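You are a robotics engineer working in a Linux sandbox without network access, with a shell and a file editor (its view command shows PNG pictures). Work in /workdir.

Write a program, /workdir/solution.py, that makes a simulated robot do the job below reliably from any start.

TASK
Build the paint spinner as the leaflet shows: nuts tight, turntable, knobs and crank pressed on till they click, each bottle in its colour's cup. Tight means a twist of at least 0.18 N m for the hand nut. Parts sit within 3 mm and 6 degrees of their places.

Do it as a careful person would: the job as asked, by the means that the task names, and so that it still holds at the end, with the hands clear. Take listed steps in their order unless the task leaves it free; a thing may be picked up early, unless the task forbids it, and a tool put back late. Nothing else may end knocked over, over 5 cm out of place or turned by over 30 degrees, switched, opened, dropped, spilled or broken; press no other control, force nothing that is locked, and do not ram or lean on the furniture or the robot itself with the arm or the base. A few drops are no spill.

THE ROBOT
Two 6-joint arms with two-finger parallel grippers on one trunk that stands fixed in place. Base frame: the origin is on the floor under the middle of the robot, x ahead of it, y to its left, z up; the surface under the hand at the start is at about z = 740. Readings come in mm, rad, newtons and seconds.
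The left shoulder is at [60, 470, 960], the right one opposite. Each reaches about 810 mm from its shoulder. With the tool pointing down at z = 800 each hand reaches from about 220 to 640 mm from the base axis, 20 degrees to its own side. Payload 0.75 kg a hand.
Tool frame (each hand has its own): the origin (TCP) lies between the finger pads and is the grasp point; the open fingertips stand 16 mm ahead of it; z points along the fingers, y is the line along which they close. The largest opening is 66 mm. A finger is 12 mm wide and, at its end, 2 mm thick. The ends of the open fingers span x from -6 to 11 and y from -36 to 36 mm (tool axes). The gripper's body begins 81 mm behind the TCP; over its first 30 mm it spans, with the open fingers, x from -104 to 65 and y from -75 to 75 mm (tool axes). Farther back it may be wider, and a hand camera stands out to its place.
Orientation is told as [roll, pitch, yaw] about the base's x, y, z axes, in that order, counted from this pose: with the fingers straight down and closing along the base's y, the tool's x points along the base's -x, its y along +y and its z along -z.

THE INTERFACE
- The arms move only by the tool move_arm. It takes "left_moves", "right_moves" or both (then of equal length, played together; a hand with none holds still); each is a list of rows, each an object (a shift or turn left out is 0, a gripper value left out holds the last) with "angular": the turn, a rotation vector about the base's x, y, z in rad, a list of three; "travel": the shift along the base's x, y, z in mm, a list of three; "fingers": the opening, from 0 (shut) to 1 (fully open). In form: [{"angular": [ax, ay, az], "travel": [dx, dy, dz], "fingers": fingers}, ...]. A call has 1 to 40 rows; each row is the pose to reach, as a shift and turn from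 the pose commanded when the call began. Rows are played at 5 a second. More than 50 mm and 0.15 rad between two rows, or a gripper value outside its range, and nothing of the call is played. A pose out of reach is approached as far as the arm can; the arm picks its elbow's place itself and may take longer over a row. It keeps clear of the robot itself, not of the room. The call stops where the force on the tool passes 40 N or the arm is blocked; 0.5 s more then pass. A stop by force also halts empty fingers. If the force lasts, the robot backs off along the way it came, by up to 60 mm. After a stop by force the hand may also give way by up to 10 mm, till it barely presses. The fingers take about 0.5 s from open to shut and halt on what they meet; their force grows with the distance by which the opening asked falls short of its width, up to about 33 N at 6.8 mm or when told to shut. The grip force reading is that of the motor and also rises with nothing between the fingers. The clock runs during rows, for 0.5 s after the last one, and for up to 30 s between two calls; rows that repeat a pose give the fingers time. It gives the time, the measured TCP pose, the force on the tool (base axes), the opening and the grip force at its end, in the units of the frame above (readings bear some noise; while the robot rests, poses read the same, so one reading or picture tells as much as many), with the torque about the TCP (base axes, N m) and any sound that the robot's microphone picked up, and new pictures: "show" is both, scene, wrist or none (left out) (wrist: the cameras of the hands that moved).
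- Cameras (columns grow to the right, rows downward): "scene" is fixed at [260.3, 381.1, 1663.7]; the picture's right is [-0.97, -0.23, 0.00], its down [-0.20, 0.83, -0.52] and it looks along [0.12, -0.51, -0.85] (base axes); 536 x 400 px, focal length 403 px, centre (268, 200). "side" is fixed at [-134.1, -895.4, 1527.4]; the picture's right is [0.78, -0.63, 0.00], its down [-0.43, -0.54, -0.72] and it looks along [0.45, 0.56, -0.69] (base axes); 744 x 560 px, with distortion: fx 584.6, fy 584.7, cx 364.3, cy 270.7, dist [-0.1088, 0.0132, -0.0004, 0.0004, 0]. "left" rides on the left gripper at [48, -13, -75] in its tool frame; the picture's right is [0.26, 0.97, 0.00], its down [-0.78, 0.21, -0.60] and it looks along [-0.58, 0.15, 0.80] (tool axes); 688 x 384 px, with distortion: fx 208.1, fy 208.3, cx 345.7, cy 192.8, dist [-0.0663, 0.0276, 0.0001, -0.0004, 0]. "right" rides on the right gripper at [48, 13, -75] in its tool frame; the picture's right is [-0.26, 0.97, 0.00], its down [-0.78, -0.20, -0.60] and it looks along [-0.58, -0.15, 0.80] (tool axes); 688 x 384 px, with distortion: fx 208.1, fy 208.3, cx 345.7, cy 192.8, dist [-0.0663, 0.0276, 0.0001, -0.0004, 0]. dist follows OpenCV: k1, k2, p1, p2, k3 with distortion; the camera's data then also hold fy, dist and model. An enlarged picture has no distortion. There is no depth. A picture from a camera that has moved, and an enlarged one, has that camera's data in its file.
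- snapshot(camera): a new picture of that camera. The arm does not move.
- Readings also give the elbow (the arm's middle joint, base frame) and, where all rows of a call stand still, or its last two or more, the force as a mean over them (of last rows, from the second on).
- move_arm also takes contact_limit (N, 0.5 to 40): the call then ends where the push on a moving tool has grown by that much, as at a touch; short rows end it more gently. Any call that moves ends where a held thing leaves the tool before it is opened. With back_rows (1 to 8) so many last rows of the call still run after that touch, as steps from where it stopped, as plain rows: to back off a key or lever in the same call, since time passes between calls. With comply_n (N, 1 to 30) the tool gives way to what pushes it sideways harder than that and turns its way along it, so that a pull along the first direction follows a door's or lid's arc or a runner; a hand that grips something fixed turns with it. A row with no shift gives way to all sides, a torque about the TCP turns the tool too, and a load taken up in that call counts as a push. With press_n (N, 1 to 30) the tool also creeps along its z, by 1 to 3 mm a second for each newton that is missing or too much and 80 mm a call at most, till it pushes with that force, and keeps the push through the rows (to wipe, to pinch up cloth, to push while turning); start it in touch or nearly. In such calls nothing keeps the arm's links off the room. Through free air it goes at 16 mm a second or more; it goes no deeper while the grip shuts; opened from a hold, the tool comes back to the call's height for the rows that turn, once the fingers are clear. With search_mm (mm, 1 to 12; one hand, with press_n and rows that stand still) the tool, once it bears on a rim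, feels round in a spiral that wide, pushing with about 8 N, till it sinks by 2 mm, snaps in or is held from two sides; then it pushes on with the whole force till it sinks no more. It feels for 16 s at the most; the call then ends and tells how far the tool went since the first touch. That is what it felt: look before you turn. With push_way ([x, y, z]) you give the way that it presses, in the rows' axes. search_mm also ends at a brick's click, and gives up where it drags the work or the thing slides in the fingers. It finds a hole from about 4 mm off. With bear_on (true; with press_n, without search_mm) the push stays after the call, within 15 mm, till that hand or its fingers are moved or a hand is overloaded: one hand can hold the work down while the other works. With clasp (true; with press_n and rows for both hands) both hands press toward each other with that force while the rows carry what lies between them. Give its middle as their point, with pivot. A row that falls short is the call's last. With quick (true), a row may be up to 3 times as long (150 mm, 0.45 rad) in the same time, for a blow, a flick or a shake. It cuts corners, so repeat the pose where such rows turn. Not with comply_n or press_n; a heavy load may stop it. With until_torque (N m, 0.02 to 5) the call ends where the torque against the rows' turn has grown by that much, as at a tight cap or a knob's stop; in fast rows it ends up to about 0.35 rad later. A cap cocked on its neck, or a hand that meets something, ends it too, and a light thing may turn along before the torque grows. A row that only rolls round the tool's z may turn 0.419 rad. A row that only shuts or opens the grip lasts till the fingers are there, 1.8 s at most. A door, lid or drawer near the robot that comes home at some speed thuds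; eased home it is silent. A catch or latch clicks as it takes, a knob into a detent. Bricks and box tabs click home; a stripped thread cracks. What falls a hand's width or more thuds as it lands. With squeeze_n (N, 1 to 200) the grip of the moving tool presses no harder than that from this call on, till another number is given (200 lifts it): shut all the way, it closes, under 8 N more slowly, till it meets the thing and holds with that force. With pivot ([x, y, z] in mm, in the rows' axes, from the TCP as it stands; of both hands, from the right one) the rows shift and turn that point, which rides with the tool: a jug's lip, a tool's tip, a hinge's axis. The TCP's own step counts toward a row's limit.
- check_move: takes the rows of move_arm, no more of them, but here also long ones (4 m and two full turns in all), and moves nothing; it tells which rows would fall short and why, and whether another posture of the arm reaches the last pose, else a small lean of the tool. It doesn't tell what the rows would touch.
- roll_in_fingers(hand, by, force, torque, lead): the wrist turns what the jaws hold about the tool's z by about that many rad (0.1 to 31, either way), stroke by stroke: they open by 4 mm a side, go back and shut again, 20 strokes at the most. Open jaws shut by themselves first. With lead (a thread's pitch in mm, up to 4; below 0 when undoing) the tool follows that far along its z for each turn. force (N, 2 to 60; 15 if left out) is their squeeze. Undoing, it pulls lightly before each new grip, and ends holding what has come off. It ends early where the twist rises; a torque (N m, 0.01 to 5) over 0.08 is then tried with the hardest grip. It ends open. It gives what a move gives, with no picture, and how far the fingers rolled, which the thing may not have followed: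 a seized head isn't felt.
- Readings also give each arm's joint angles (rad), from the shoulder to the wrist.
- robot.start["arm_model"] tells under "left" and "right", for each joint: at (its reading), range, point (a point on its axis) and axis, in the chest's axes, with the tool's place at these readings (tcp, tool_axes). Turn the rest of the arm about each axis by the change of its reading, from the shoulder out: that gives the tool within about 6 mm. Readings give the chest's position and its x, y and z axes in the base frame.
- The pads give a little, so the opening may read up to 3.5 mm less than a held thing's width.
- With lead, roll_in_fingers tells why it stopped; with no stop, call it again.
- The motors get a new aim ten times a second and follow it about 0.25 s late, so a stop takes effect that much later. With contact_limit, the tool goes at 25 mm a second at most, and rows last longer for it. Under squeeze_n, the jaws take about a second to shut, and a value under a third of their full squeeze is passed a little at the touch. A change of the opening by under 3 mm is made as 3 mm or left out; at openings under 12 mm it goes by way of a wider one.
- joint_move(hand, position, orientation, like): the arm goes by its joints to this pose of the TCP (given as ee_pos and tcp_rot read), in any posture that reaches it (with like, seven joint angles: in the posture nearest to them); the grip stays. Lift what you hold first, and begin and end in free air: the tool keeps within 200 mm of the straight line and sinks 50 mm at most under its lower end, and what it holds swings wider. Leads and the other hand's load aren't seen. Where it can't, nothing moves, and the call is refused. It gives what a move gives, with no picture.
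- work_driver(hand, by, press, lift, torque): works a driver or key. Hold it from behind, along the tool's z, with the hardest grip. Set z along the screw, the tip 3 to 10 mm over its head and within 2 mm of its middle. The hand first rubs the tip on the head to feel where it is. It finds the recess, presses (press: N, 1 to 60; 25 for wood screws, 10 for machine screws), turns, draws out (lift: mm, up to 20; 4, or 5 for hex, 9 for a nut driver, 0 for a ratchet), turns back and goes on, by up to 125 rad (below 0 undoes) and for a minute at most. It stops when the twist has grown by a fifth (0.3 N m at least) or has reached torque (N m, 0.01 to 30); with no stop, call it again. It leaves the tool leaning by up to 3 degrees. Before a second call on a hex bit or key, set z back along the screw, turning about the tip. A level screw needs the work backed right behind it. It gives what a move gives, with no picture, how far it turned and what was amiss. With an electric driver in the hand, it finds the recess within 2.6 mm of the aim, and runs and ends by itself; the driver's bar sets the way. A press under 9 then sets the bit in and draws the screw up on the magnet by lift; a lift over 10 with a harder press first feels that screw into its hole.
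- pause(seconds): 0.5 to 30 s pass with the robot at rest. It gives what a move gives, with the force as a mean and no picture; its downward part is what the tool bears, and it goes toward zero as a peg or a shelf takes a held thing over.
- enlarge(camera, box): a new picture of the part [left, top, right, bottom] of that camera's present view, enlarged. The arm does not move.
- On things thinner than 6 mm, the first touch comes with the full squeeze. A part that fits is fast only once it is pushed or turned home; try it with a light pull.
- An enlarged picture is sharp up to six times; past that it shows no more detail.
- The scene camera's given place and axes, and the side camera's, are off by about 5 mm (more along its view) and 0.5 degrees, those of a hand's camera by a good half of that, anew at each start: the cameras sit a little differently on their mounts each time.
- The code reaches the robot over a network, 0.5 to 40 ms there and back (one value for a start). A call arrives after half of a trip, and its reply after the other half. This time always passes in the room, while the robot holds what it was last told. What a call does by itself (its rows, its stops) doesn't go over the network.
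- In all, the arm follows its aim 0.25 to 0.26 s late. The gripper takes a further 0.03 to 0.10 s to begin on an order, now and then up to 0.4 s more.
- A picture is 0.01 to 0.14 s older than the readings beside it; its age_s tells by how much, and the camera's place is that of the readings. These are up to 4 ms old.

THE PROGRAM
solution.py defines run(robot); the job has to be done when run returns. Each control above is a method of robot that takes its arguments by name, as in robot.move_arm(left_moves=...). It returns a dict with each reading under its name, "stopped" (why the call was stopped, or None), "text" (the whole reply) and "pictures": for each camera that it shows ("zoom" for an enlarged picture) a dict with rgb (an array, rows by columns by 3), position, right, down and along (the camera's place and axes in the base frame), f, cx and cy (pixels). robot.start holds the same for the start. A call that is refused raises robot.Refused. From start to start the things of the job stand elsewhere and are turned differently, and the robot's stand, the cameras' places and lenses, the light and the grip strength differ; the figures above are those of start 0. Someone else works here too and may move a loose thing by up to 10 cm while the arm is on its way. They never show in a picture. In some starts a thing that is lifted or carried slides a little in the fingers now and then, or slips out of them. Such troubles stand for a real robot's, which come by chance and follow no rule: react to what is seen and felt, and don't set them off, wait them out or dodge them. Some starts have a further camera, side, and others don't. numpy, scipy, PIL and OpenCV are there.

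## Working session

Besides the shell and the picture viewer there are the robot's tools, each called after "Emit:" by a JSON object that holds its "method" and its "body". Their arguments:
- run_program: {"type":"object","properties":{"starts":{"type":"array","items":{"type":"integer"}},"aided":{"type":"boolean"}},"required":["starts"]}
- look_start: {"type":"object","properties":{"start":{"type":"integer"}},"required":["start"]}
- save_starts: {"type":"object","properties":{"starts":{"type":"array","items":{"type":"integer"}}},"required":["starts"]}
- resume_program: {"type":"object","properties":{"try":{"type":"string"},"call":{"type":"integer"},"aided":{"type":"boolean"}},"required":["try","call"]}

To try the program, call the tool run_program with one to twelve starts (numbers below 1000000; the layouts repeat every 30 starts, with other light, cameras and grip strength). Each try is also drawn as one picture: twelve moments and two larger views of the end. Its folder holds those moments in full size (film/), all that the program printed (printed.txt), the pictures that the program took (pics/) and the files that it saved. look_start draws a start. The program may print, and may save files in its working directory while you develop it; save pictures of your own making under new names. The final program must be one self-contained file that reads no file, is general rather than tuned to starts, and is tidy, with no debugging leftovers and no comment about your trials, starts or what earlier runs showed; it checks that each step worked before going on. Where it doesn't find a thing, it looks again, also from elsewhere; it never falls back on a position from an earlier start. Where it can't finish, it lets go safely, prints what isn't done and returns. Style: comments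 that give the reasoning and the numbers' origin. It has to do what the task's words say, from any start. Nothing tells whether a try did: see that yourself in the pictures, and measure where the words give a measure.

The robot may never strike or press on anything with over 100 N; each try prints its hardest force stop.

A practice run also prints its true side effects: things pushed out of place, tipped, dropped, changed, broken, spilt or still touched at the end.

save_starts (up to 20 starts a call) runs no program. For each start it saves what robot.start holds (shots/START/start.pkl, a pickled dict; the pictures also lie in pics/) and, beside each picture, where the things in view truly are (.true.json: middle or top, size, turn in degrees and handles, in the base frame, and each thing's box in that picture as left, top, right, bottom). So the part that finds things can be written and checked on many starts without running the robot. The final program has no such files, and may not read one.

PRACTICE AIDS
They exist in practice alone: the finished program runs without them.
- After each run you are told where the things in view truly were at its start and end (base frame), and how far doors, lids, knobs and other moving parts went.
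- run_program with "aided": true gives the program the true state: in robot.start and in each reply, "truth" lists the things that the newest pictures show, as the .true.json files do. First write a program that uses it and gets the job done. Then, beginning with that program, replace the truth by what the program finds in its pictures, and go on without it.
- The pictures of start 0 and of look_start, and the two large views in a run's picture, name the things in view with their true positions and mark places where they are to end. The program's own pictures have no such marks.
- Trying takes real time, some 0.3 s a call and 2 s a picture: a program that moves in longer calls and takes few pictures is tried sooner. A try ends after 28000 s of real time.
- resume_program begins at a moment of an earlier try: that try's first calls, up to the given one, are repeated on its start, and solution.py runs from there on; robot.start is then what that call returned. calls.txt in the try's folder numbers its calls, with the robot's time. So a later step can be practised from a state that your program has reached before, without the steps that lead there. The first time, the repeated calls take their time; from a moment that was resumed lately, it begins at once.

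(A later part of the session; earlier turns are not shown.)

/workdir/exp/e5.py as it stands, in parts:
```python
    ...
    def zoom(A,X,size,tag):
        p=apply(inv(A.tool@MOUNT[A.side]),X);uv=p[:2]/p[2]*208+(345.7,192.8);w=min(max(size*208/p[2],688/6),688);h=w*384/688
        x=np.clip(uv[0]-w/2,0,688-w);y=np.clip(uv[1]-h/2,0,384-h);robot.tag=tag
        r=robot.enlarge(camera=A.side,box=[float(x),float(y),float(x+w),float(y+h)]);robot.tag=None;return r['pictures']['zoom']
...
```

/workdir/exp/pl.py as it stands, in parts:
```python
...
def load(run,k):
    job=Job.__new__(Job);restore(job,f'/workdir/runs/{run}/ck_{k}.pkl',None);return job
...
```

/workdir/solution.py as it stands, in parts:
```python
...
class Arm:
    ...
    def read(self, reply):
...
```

View /workdir/v/a.jpg

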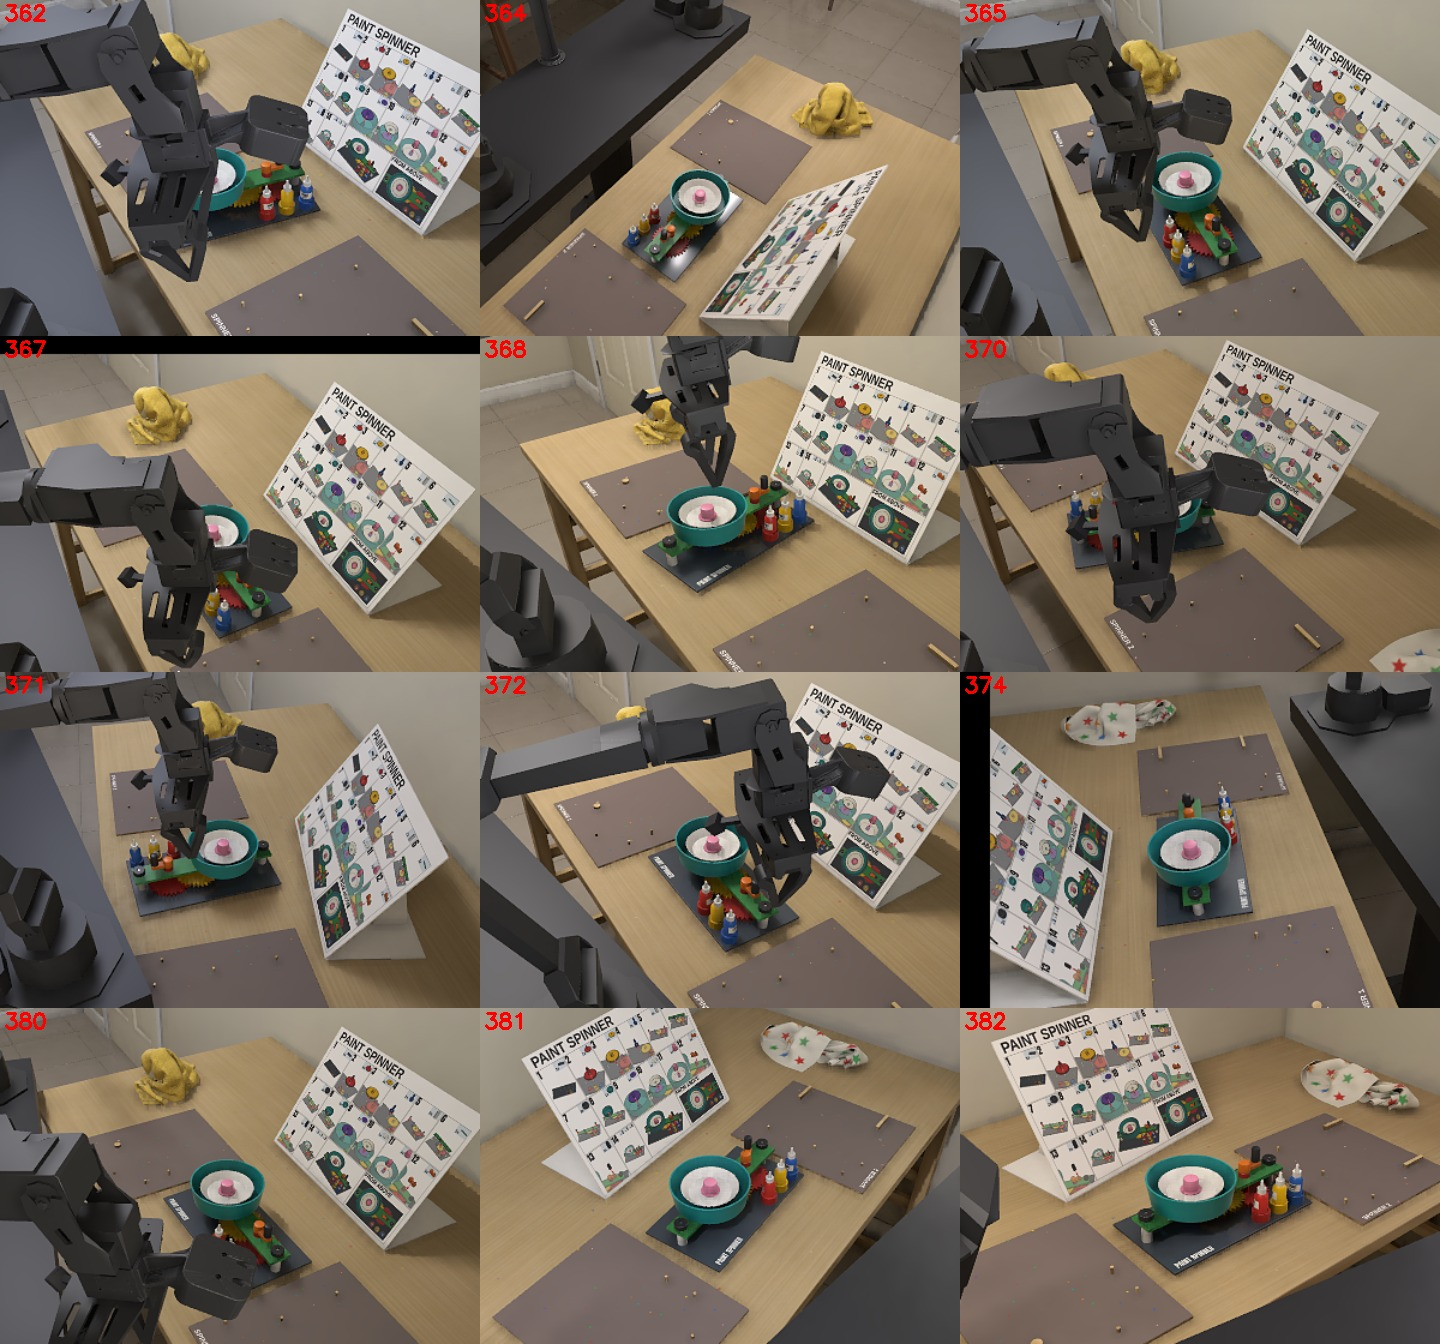

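View /workdir/runs/030_start381/film.png

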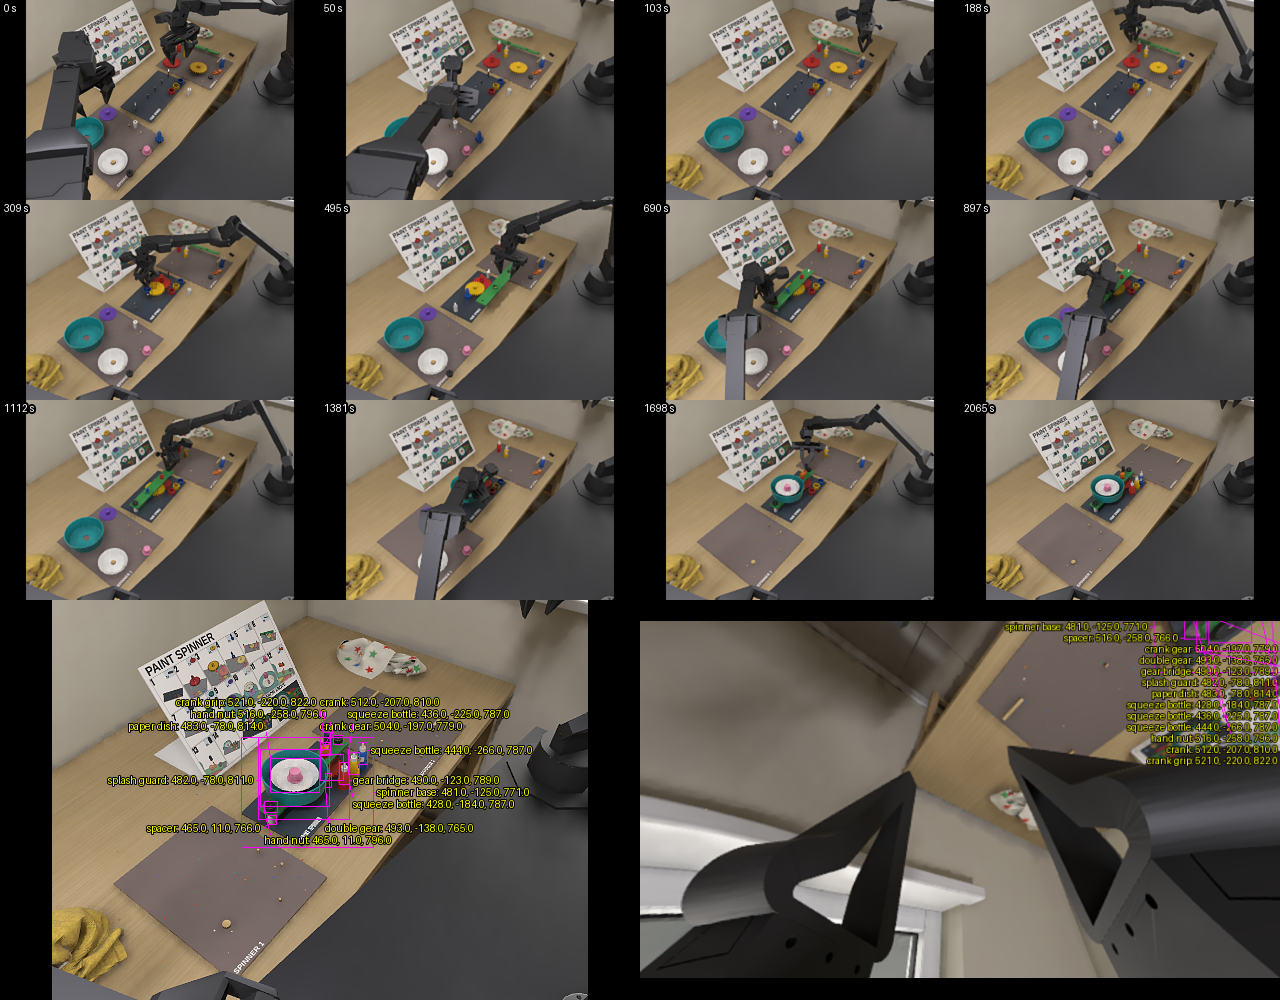

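```bash
cd /workdir && ls runs/030_start368; grep -vh 'move_arm$\|enlarge$' runs/030_start*/calls.txt | head; rm -f v/a.jpg v/b.jpg; cat > exp/d36.py <<'E'
import cv2,glob,json,numpy as np
def tile(f,t,sz):
    im=cv2.resize(cv2.imread(f[:-5]+'.png'),sz,interpolation=cv2.INTER_AREA);cv2.putText(im,t,(3,14),0,.5,(255,255,255),1);return im
A=[];B=[]
for s in (362,364,365,367,368,370,371,372,374,380,381,382):
    d=f'runs/030_start{s}';F=sorted(glob.glob(d+'/pics/*zoom.json'),key=lambda f:int(f.split('/')[-1].split('_')[0]))
    T=[float(l.split()[1]) for l in open(d+'/calls.txt') if 'enlarge' in l];Z=[json.load(open(f))['position'][2] for f in F]
    first=next(k for k in range(len(F)) if T[k]>140 and Z[k]<1000)
    ev=[k for k in range(first,len(F)) if Z[k]>1075 and Z[k-1]<1075]
    print(s,[(int(T[k]),next(j for j in range(1,99) if k+j>=len(Z) or Z[k+j]<1075)) for k in ev])
    for k in ev: B.append(np.hstack([tile(F[j],f'{s} {T[j]:.0f}s',(250,140)) for j in (k-2,k-1,k)]))
    if s in(367,370,380): A.append(np.hstack([tile(F[j],f'{s} {T[j]:.0f}s',(440,246)) for j in (-12,-5,-1)]))
cv2.imwrite('v/a.jpg',np.vstack(A));B+=[0*B[0]]*(len(B)%2);cv2.imwrite('v/b.jpg',np.vstack([np.hstack(B[k:k+2]) for k in range(0,len(B),2)]))
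E
python3 exp/d36.py
```

```text
calls.txt
film
film.png
pics
printed.txt
solution.py
362 [(2063, 1), (2114, 1)]
364 [(1349, 1)]
365 [(1762, 1)]
367 [(1432, 1)]
368 [(211, 1), (221, 4), (2241, 1)]
370 [(1511, 1)]
371 []
372 []
374 [(1157, 1), (1646, 1), (1740, 1), (1973, 1)]
380 [(1071, 1), (1082, 4)]
381 [(1748, 1), (1859, 1)]
382 [(475, 1), (515, 1), (686, 1), (724, 1), (1694, 1), (2089, 3)]
```

View /workdir/v/a.jpg

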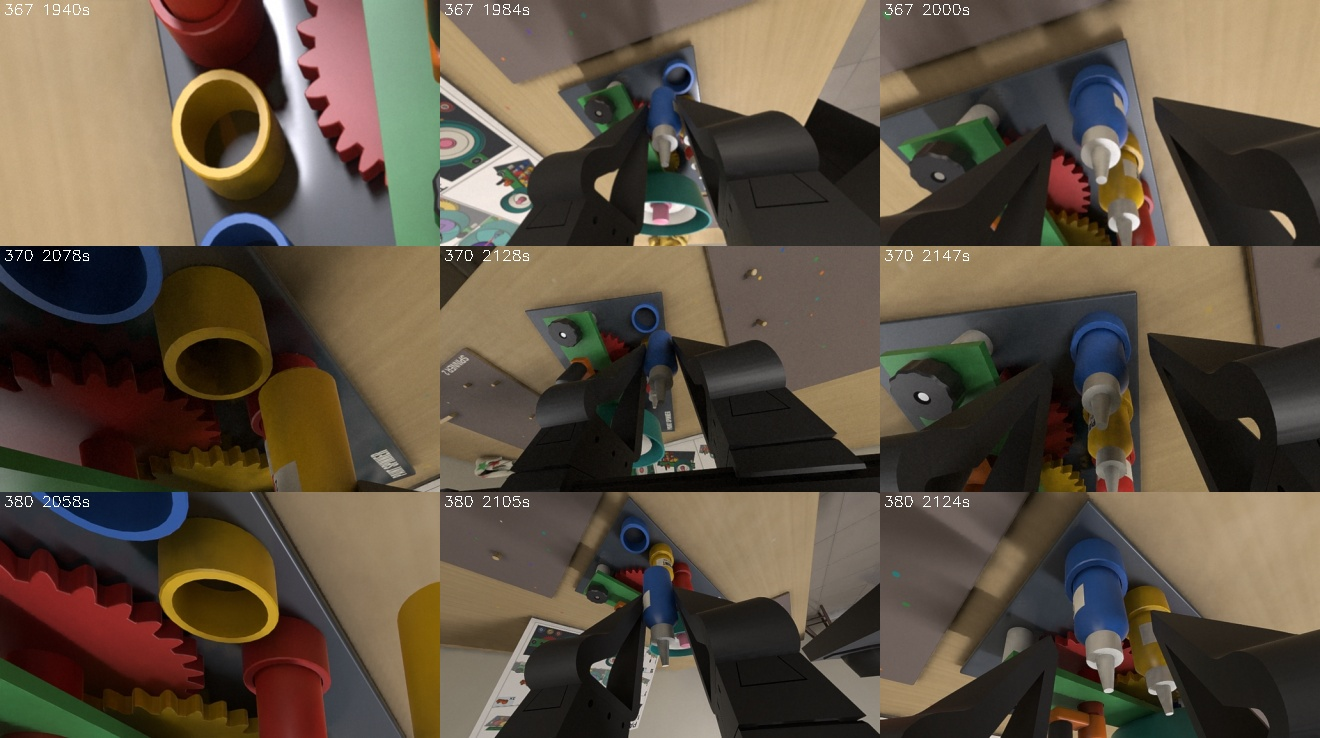

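View /workdir/v/b.jpg

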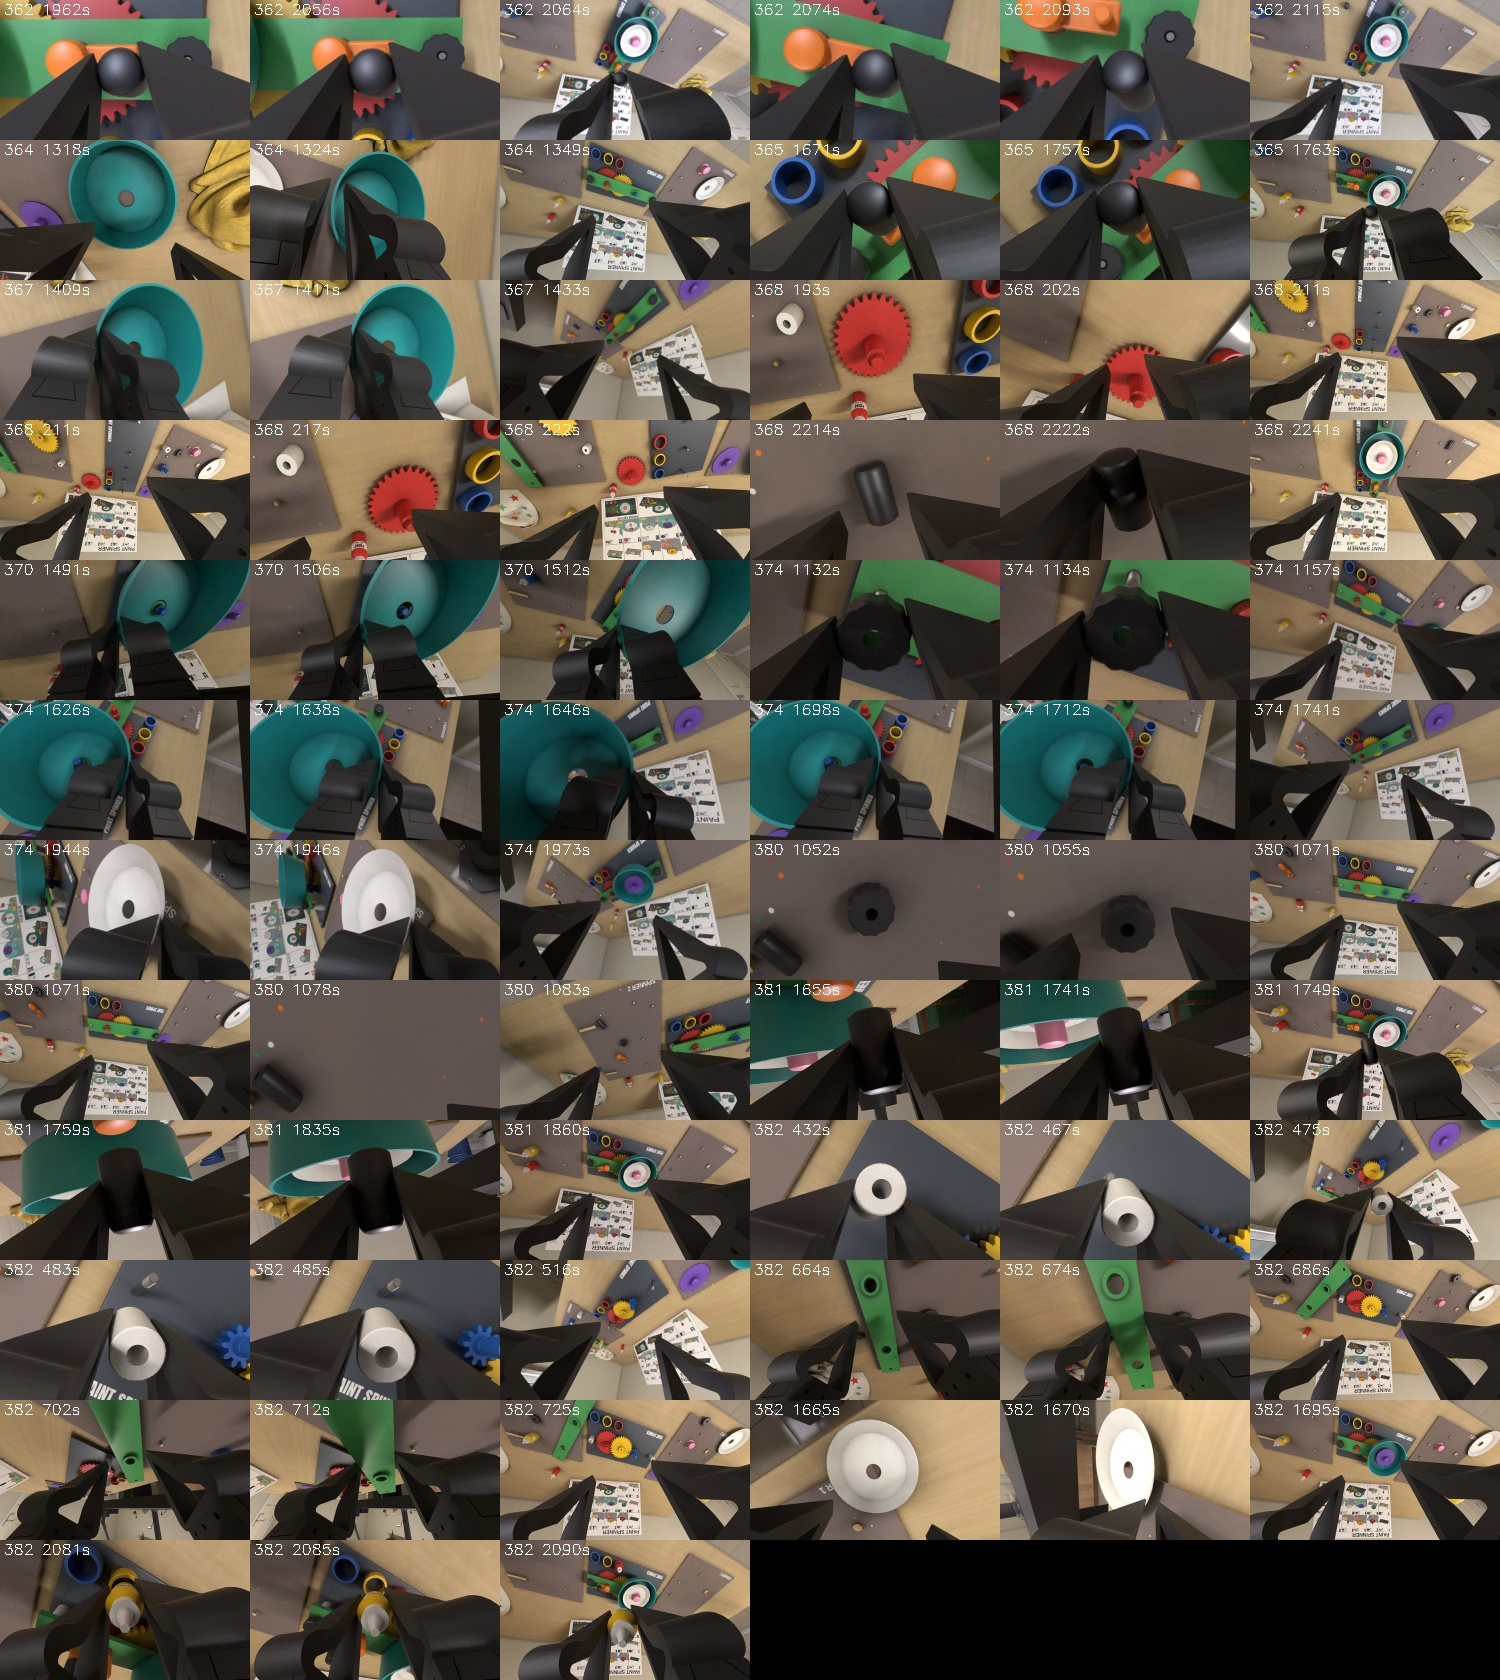

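```bash
cd /workdir && head -30 solution.py; grep -n -i 'truth\|pickle\|open(\|debug\|trial\|earlier\|\bstart [0-9]\|layout\|todo\|print(' solution.py | cut -c1-160
```

```text
"""Builds the paint spinner in the leaflet's order, by the two hand cameras and by touch.

The readings of these soft arms are some degrees off, so both are first calibrated on the base.
The table is then surveyed, and each part is recognised by fitting a model of it to the pictures.
For each step the part is measured again where it lies, in the fingers and over its seat, and is
lowered by feel. The step counts as done once the part is seen on its seat, has clicked or resists
the twist; otherwise the part is looked for anew and the step is tried again.
"""

import copy
from functools import cache, cached_property
from itertools import product
from typing import NamedTuple

import cv2
import numpy as np
from scipy.spatial.transform import Rotation


# ---------------------------------------------------------------------------------------------
# Poses are 4 x 4 matrices in mm. A twist is (turn in rad, shift in mm).
# ---------------------------------------------------------------------------------------------

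UPWARD = np.array([0.0, 0.0, 1.0])


def rx(a):
    c, s = np.cos(a), np.sin(a)
    return np.array([[1, 0, 0], [0, c, -s], [0, s, c]])

1170:def footprint(X):
1218:    pegs = (wood > 0) & (wood < 1200) & ~np.any([footprint(part.points) for part in parts], axis=0)
1379:    ground = np.maximum(chart["wood"] + chart["mat"], footprint(base.points)).astype(np.float32)
1382:        taken = distance_to(np.any([footprint(X) for X in known + [part.points for part in found]], axis=0)) < 3
1671:        self.usable = footprint(np.concatenate([part.points for part in self.things()]))    # surely on the table
1674:                self.usable &= ~footprint(part.points)                                     # it hides its rails
1905:        if not footprint(self.base.points)[cells(part.middle)]:
2315:                    print(f"The {step.kind} is pressed on and looks seated, but no click was heard.")
2455:                elsewhere = self.usable & (distance_to(np.any([footprint(X) for X in needed], axis=0)) > 20)
2536:        self.heights[(distance_to(footprint(part.points)) < 25) & (self.heights > PEG_TOP)] = MAT
2579:        print("The paint spinner is built.")
2581:        print(f"Stopped: {trouble}. Not done: {', '.join(step.kind for step in to_do)}.")
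2586:            print(f"The hands aren't clear yet: {trouble}.")
```

```bash
cd /workdir && rm -f v/a.jpg && python3 - <<'E'
import cv2,glob,numpy as np
d='runs/030_start370';F=sorted(glob.glob(d+'/pics/*zoom.png'),key=lambda f:int(f.split('/')[-1].split('_')[0]))
T=[float(l.split()[1]) for l in open(d+'/calls.txt') if 'enlarge' in l];A=[]
for f,t in zip(F,T):
    if t<1600: continue
    im=cv2.resize(cv2.imread(f),(344,192));h=cv2.cvtColor(im,cv2.COLOR_BGR2HSV)
    if ((abs(h[...,0].astype(int)-89)<10)&(h[...,1]>90)).mean()>.02: cv2.putText(im,'%d'%t,(3,14),0,.5,(0,255,255),1);A.append(im)
A=A[-16:];A+=[0*A[0]]*(-len(A)%4);cv2.imwrite('v/a.jpg',np.vstack([np.hstack(A[k:k+4]) for k in range(0,len(A),4)]))
E
cmp solution.py runs/030_start370/solution.py && echo "solution.py is the file that was run"
```

```text
solution.py is the file that was run
```

View /workdir/v/a.jpg

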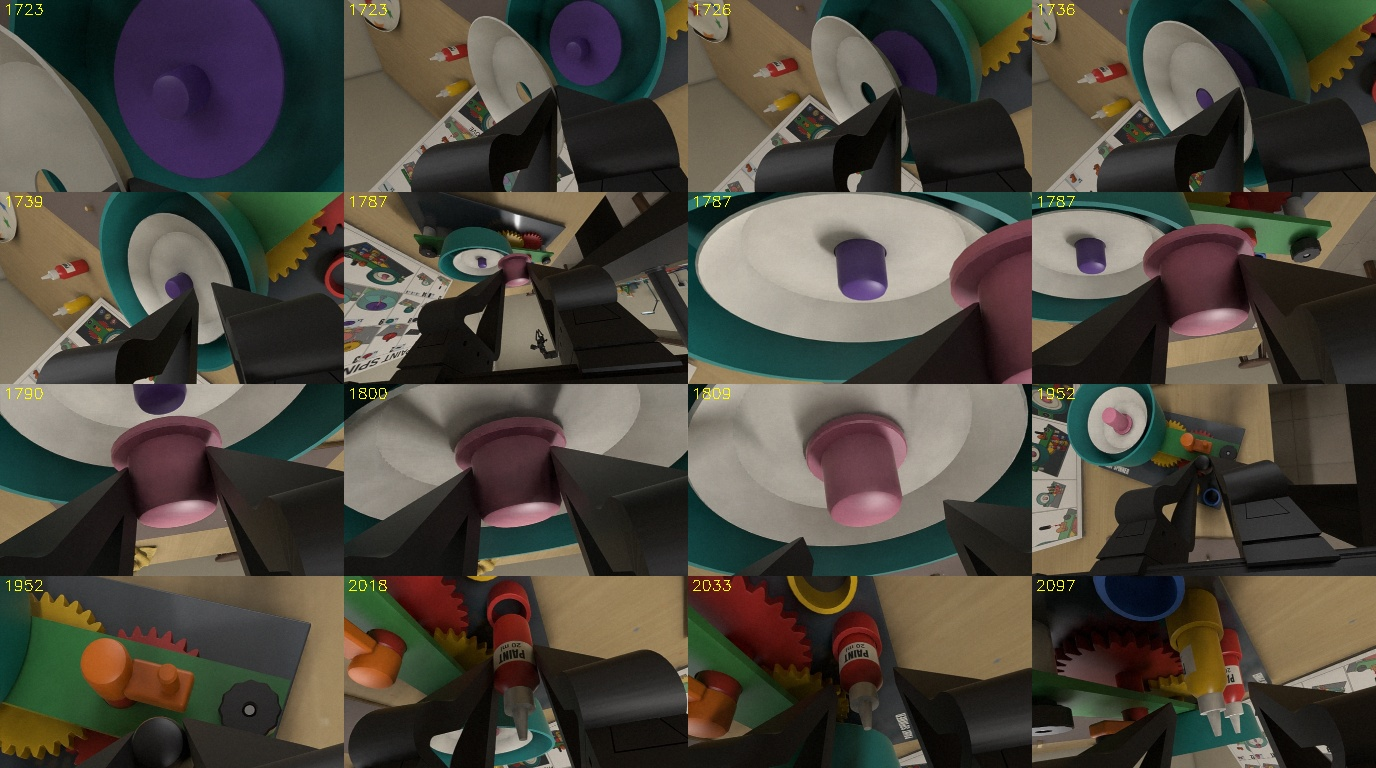

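```bash
cd /workdir && cmp solution.py solution_030.py && echo same && python3 -c "import ast;ast.parse(open('solution.py').read());print('parses')" && wc -l solution.py && grep -nE "open\(|imwrite|truth|pickle|np\.load|imread" solution.py | head
```

```text
same
parses
2586 solution.py
```

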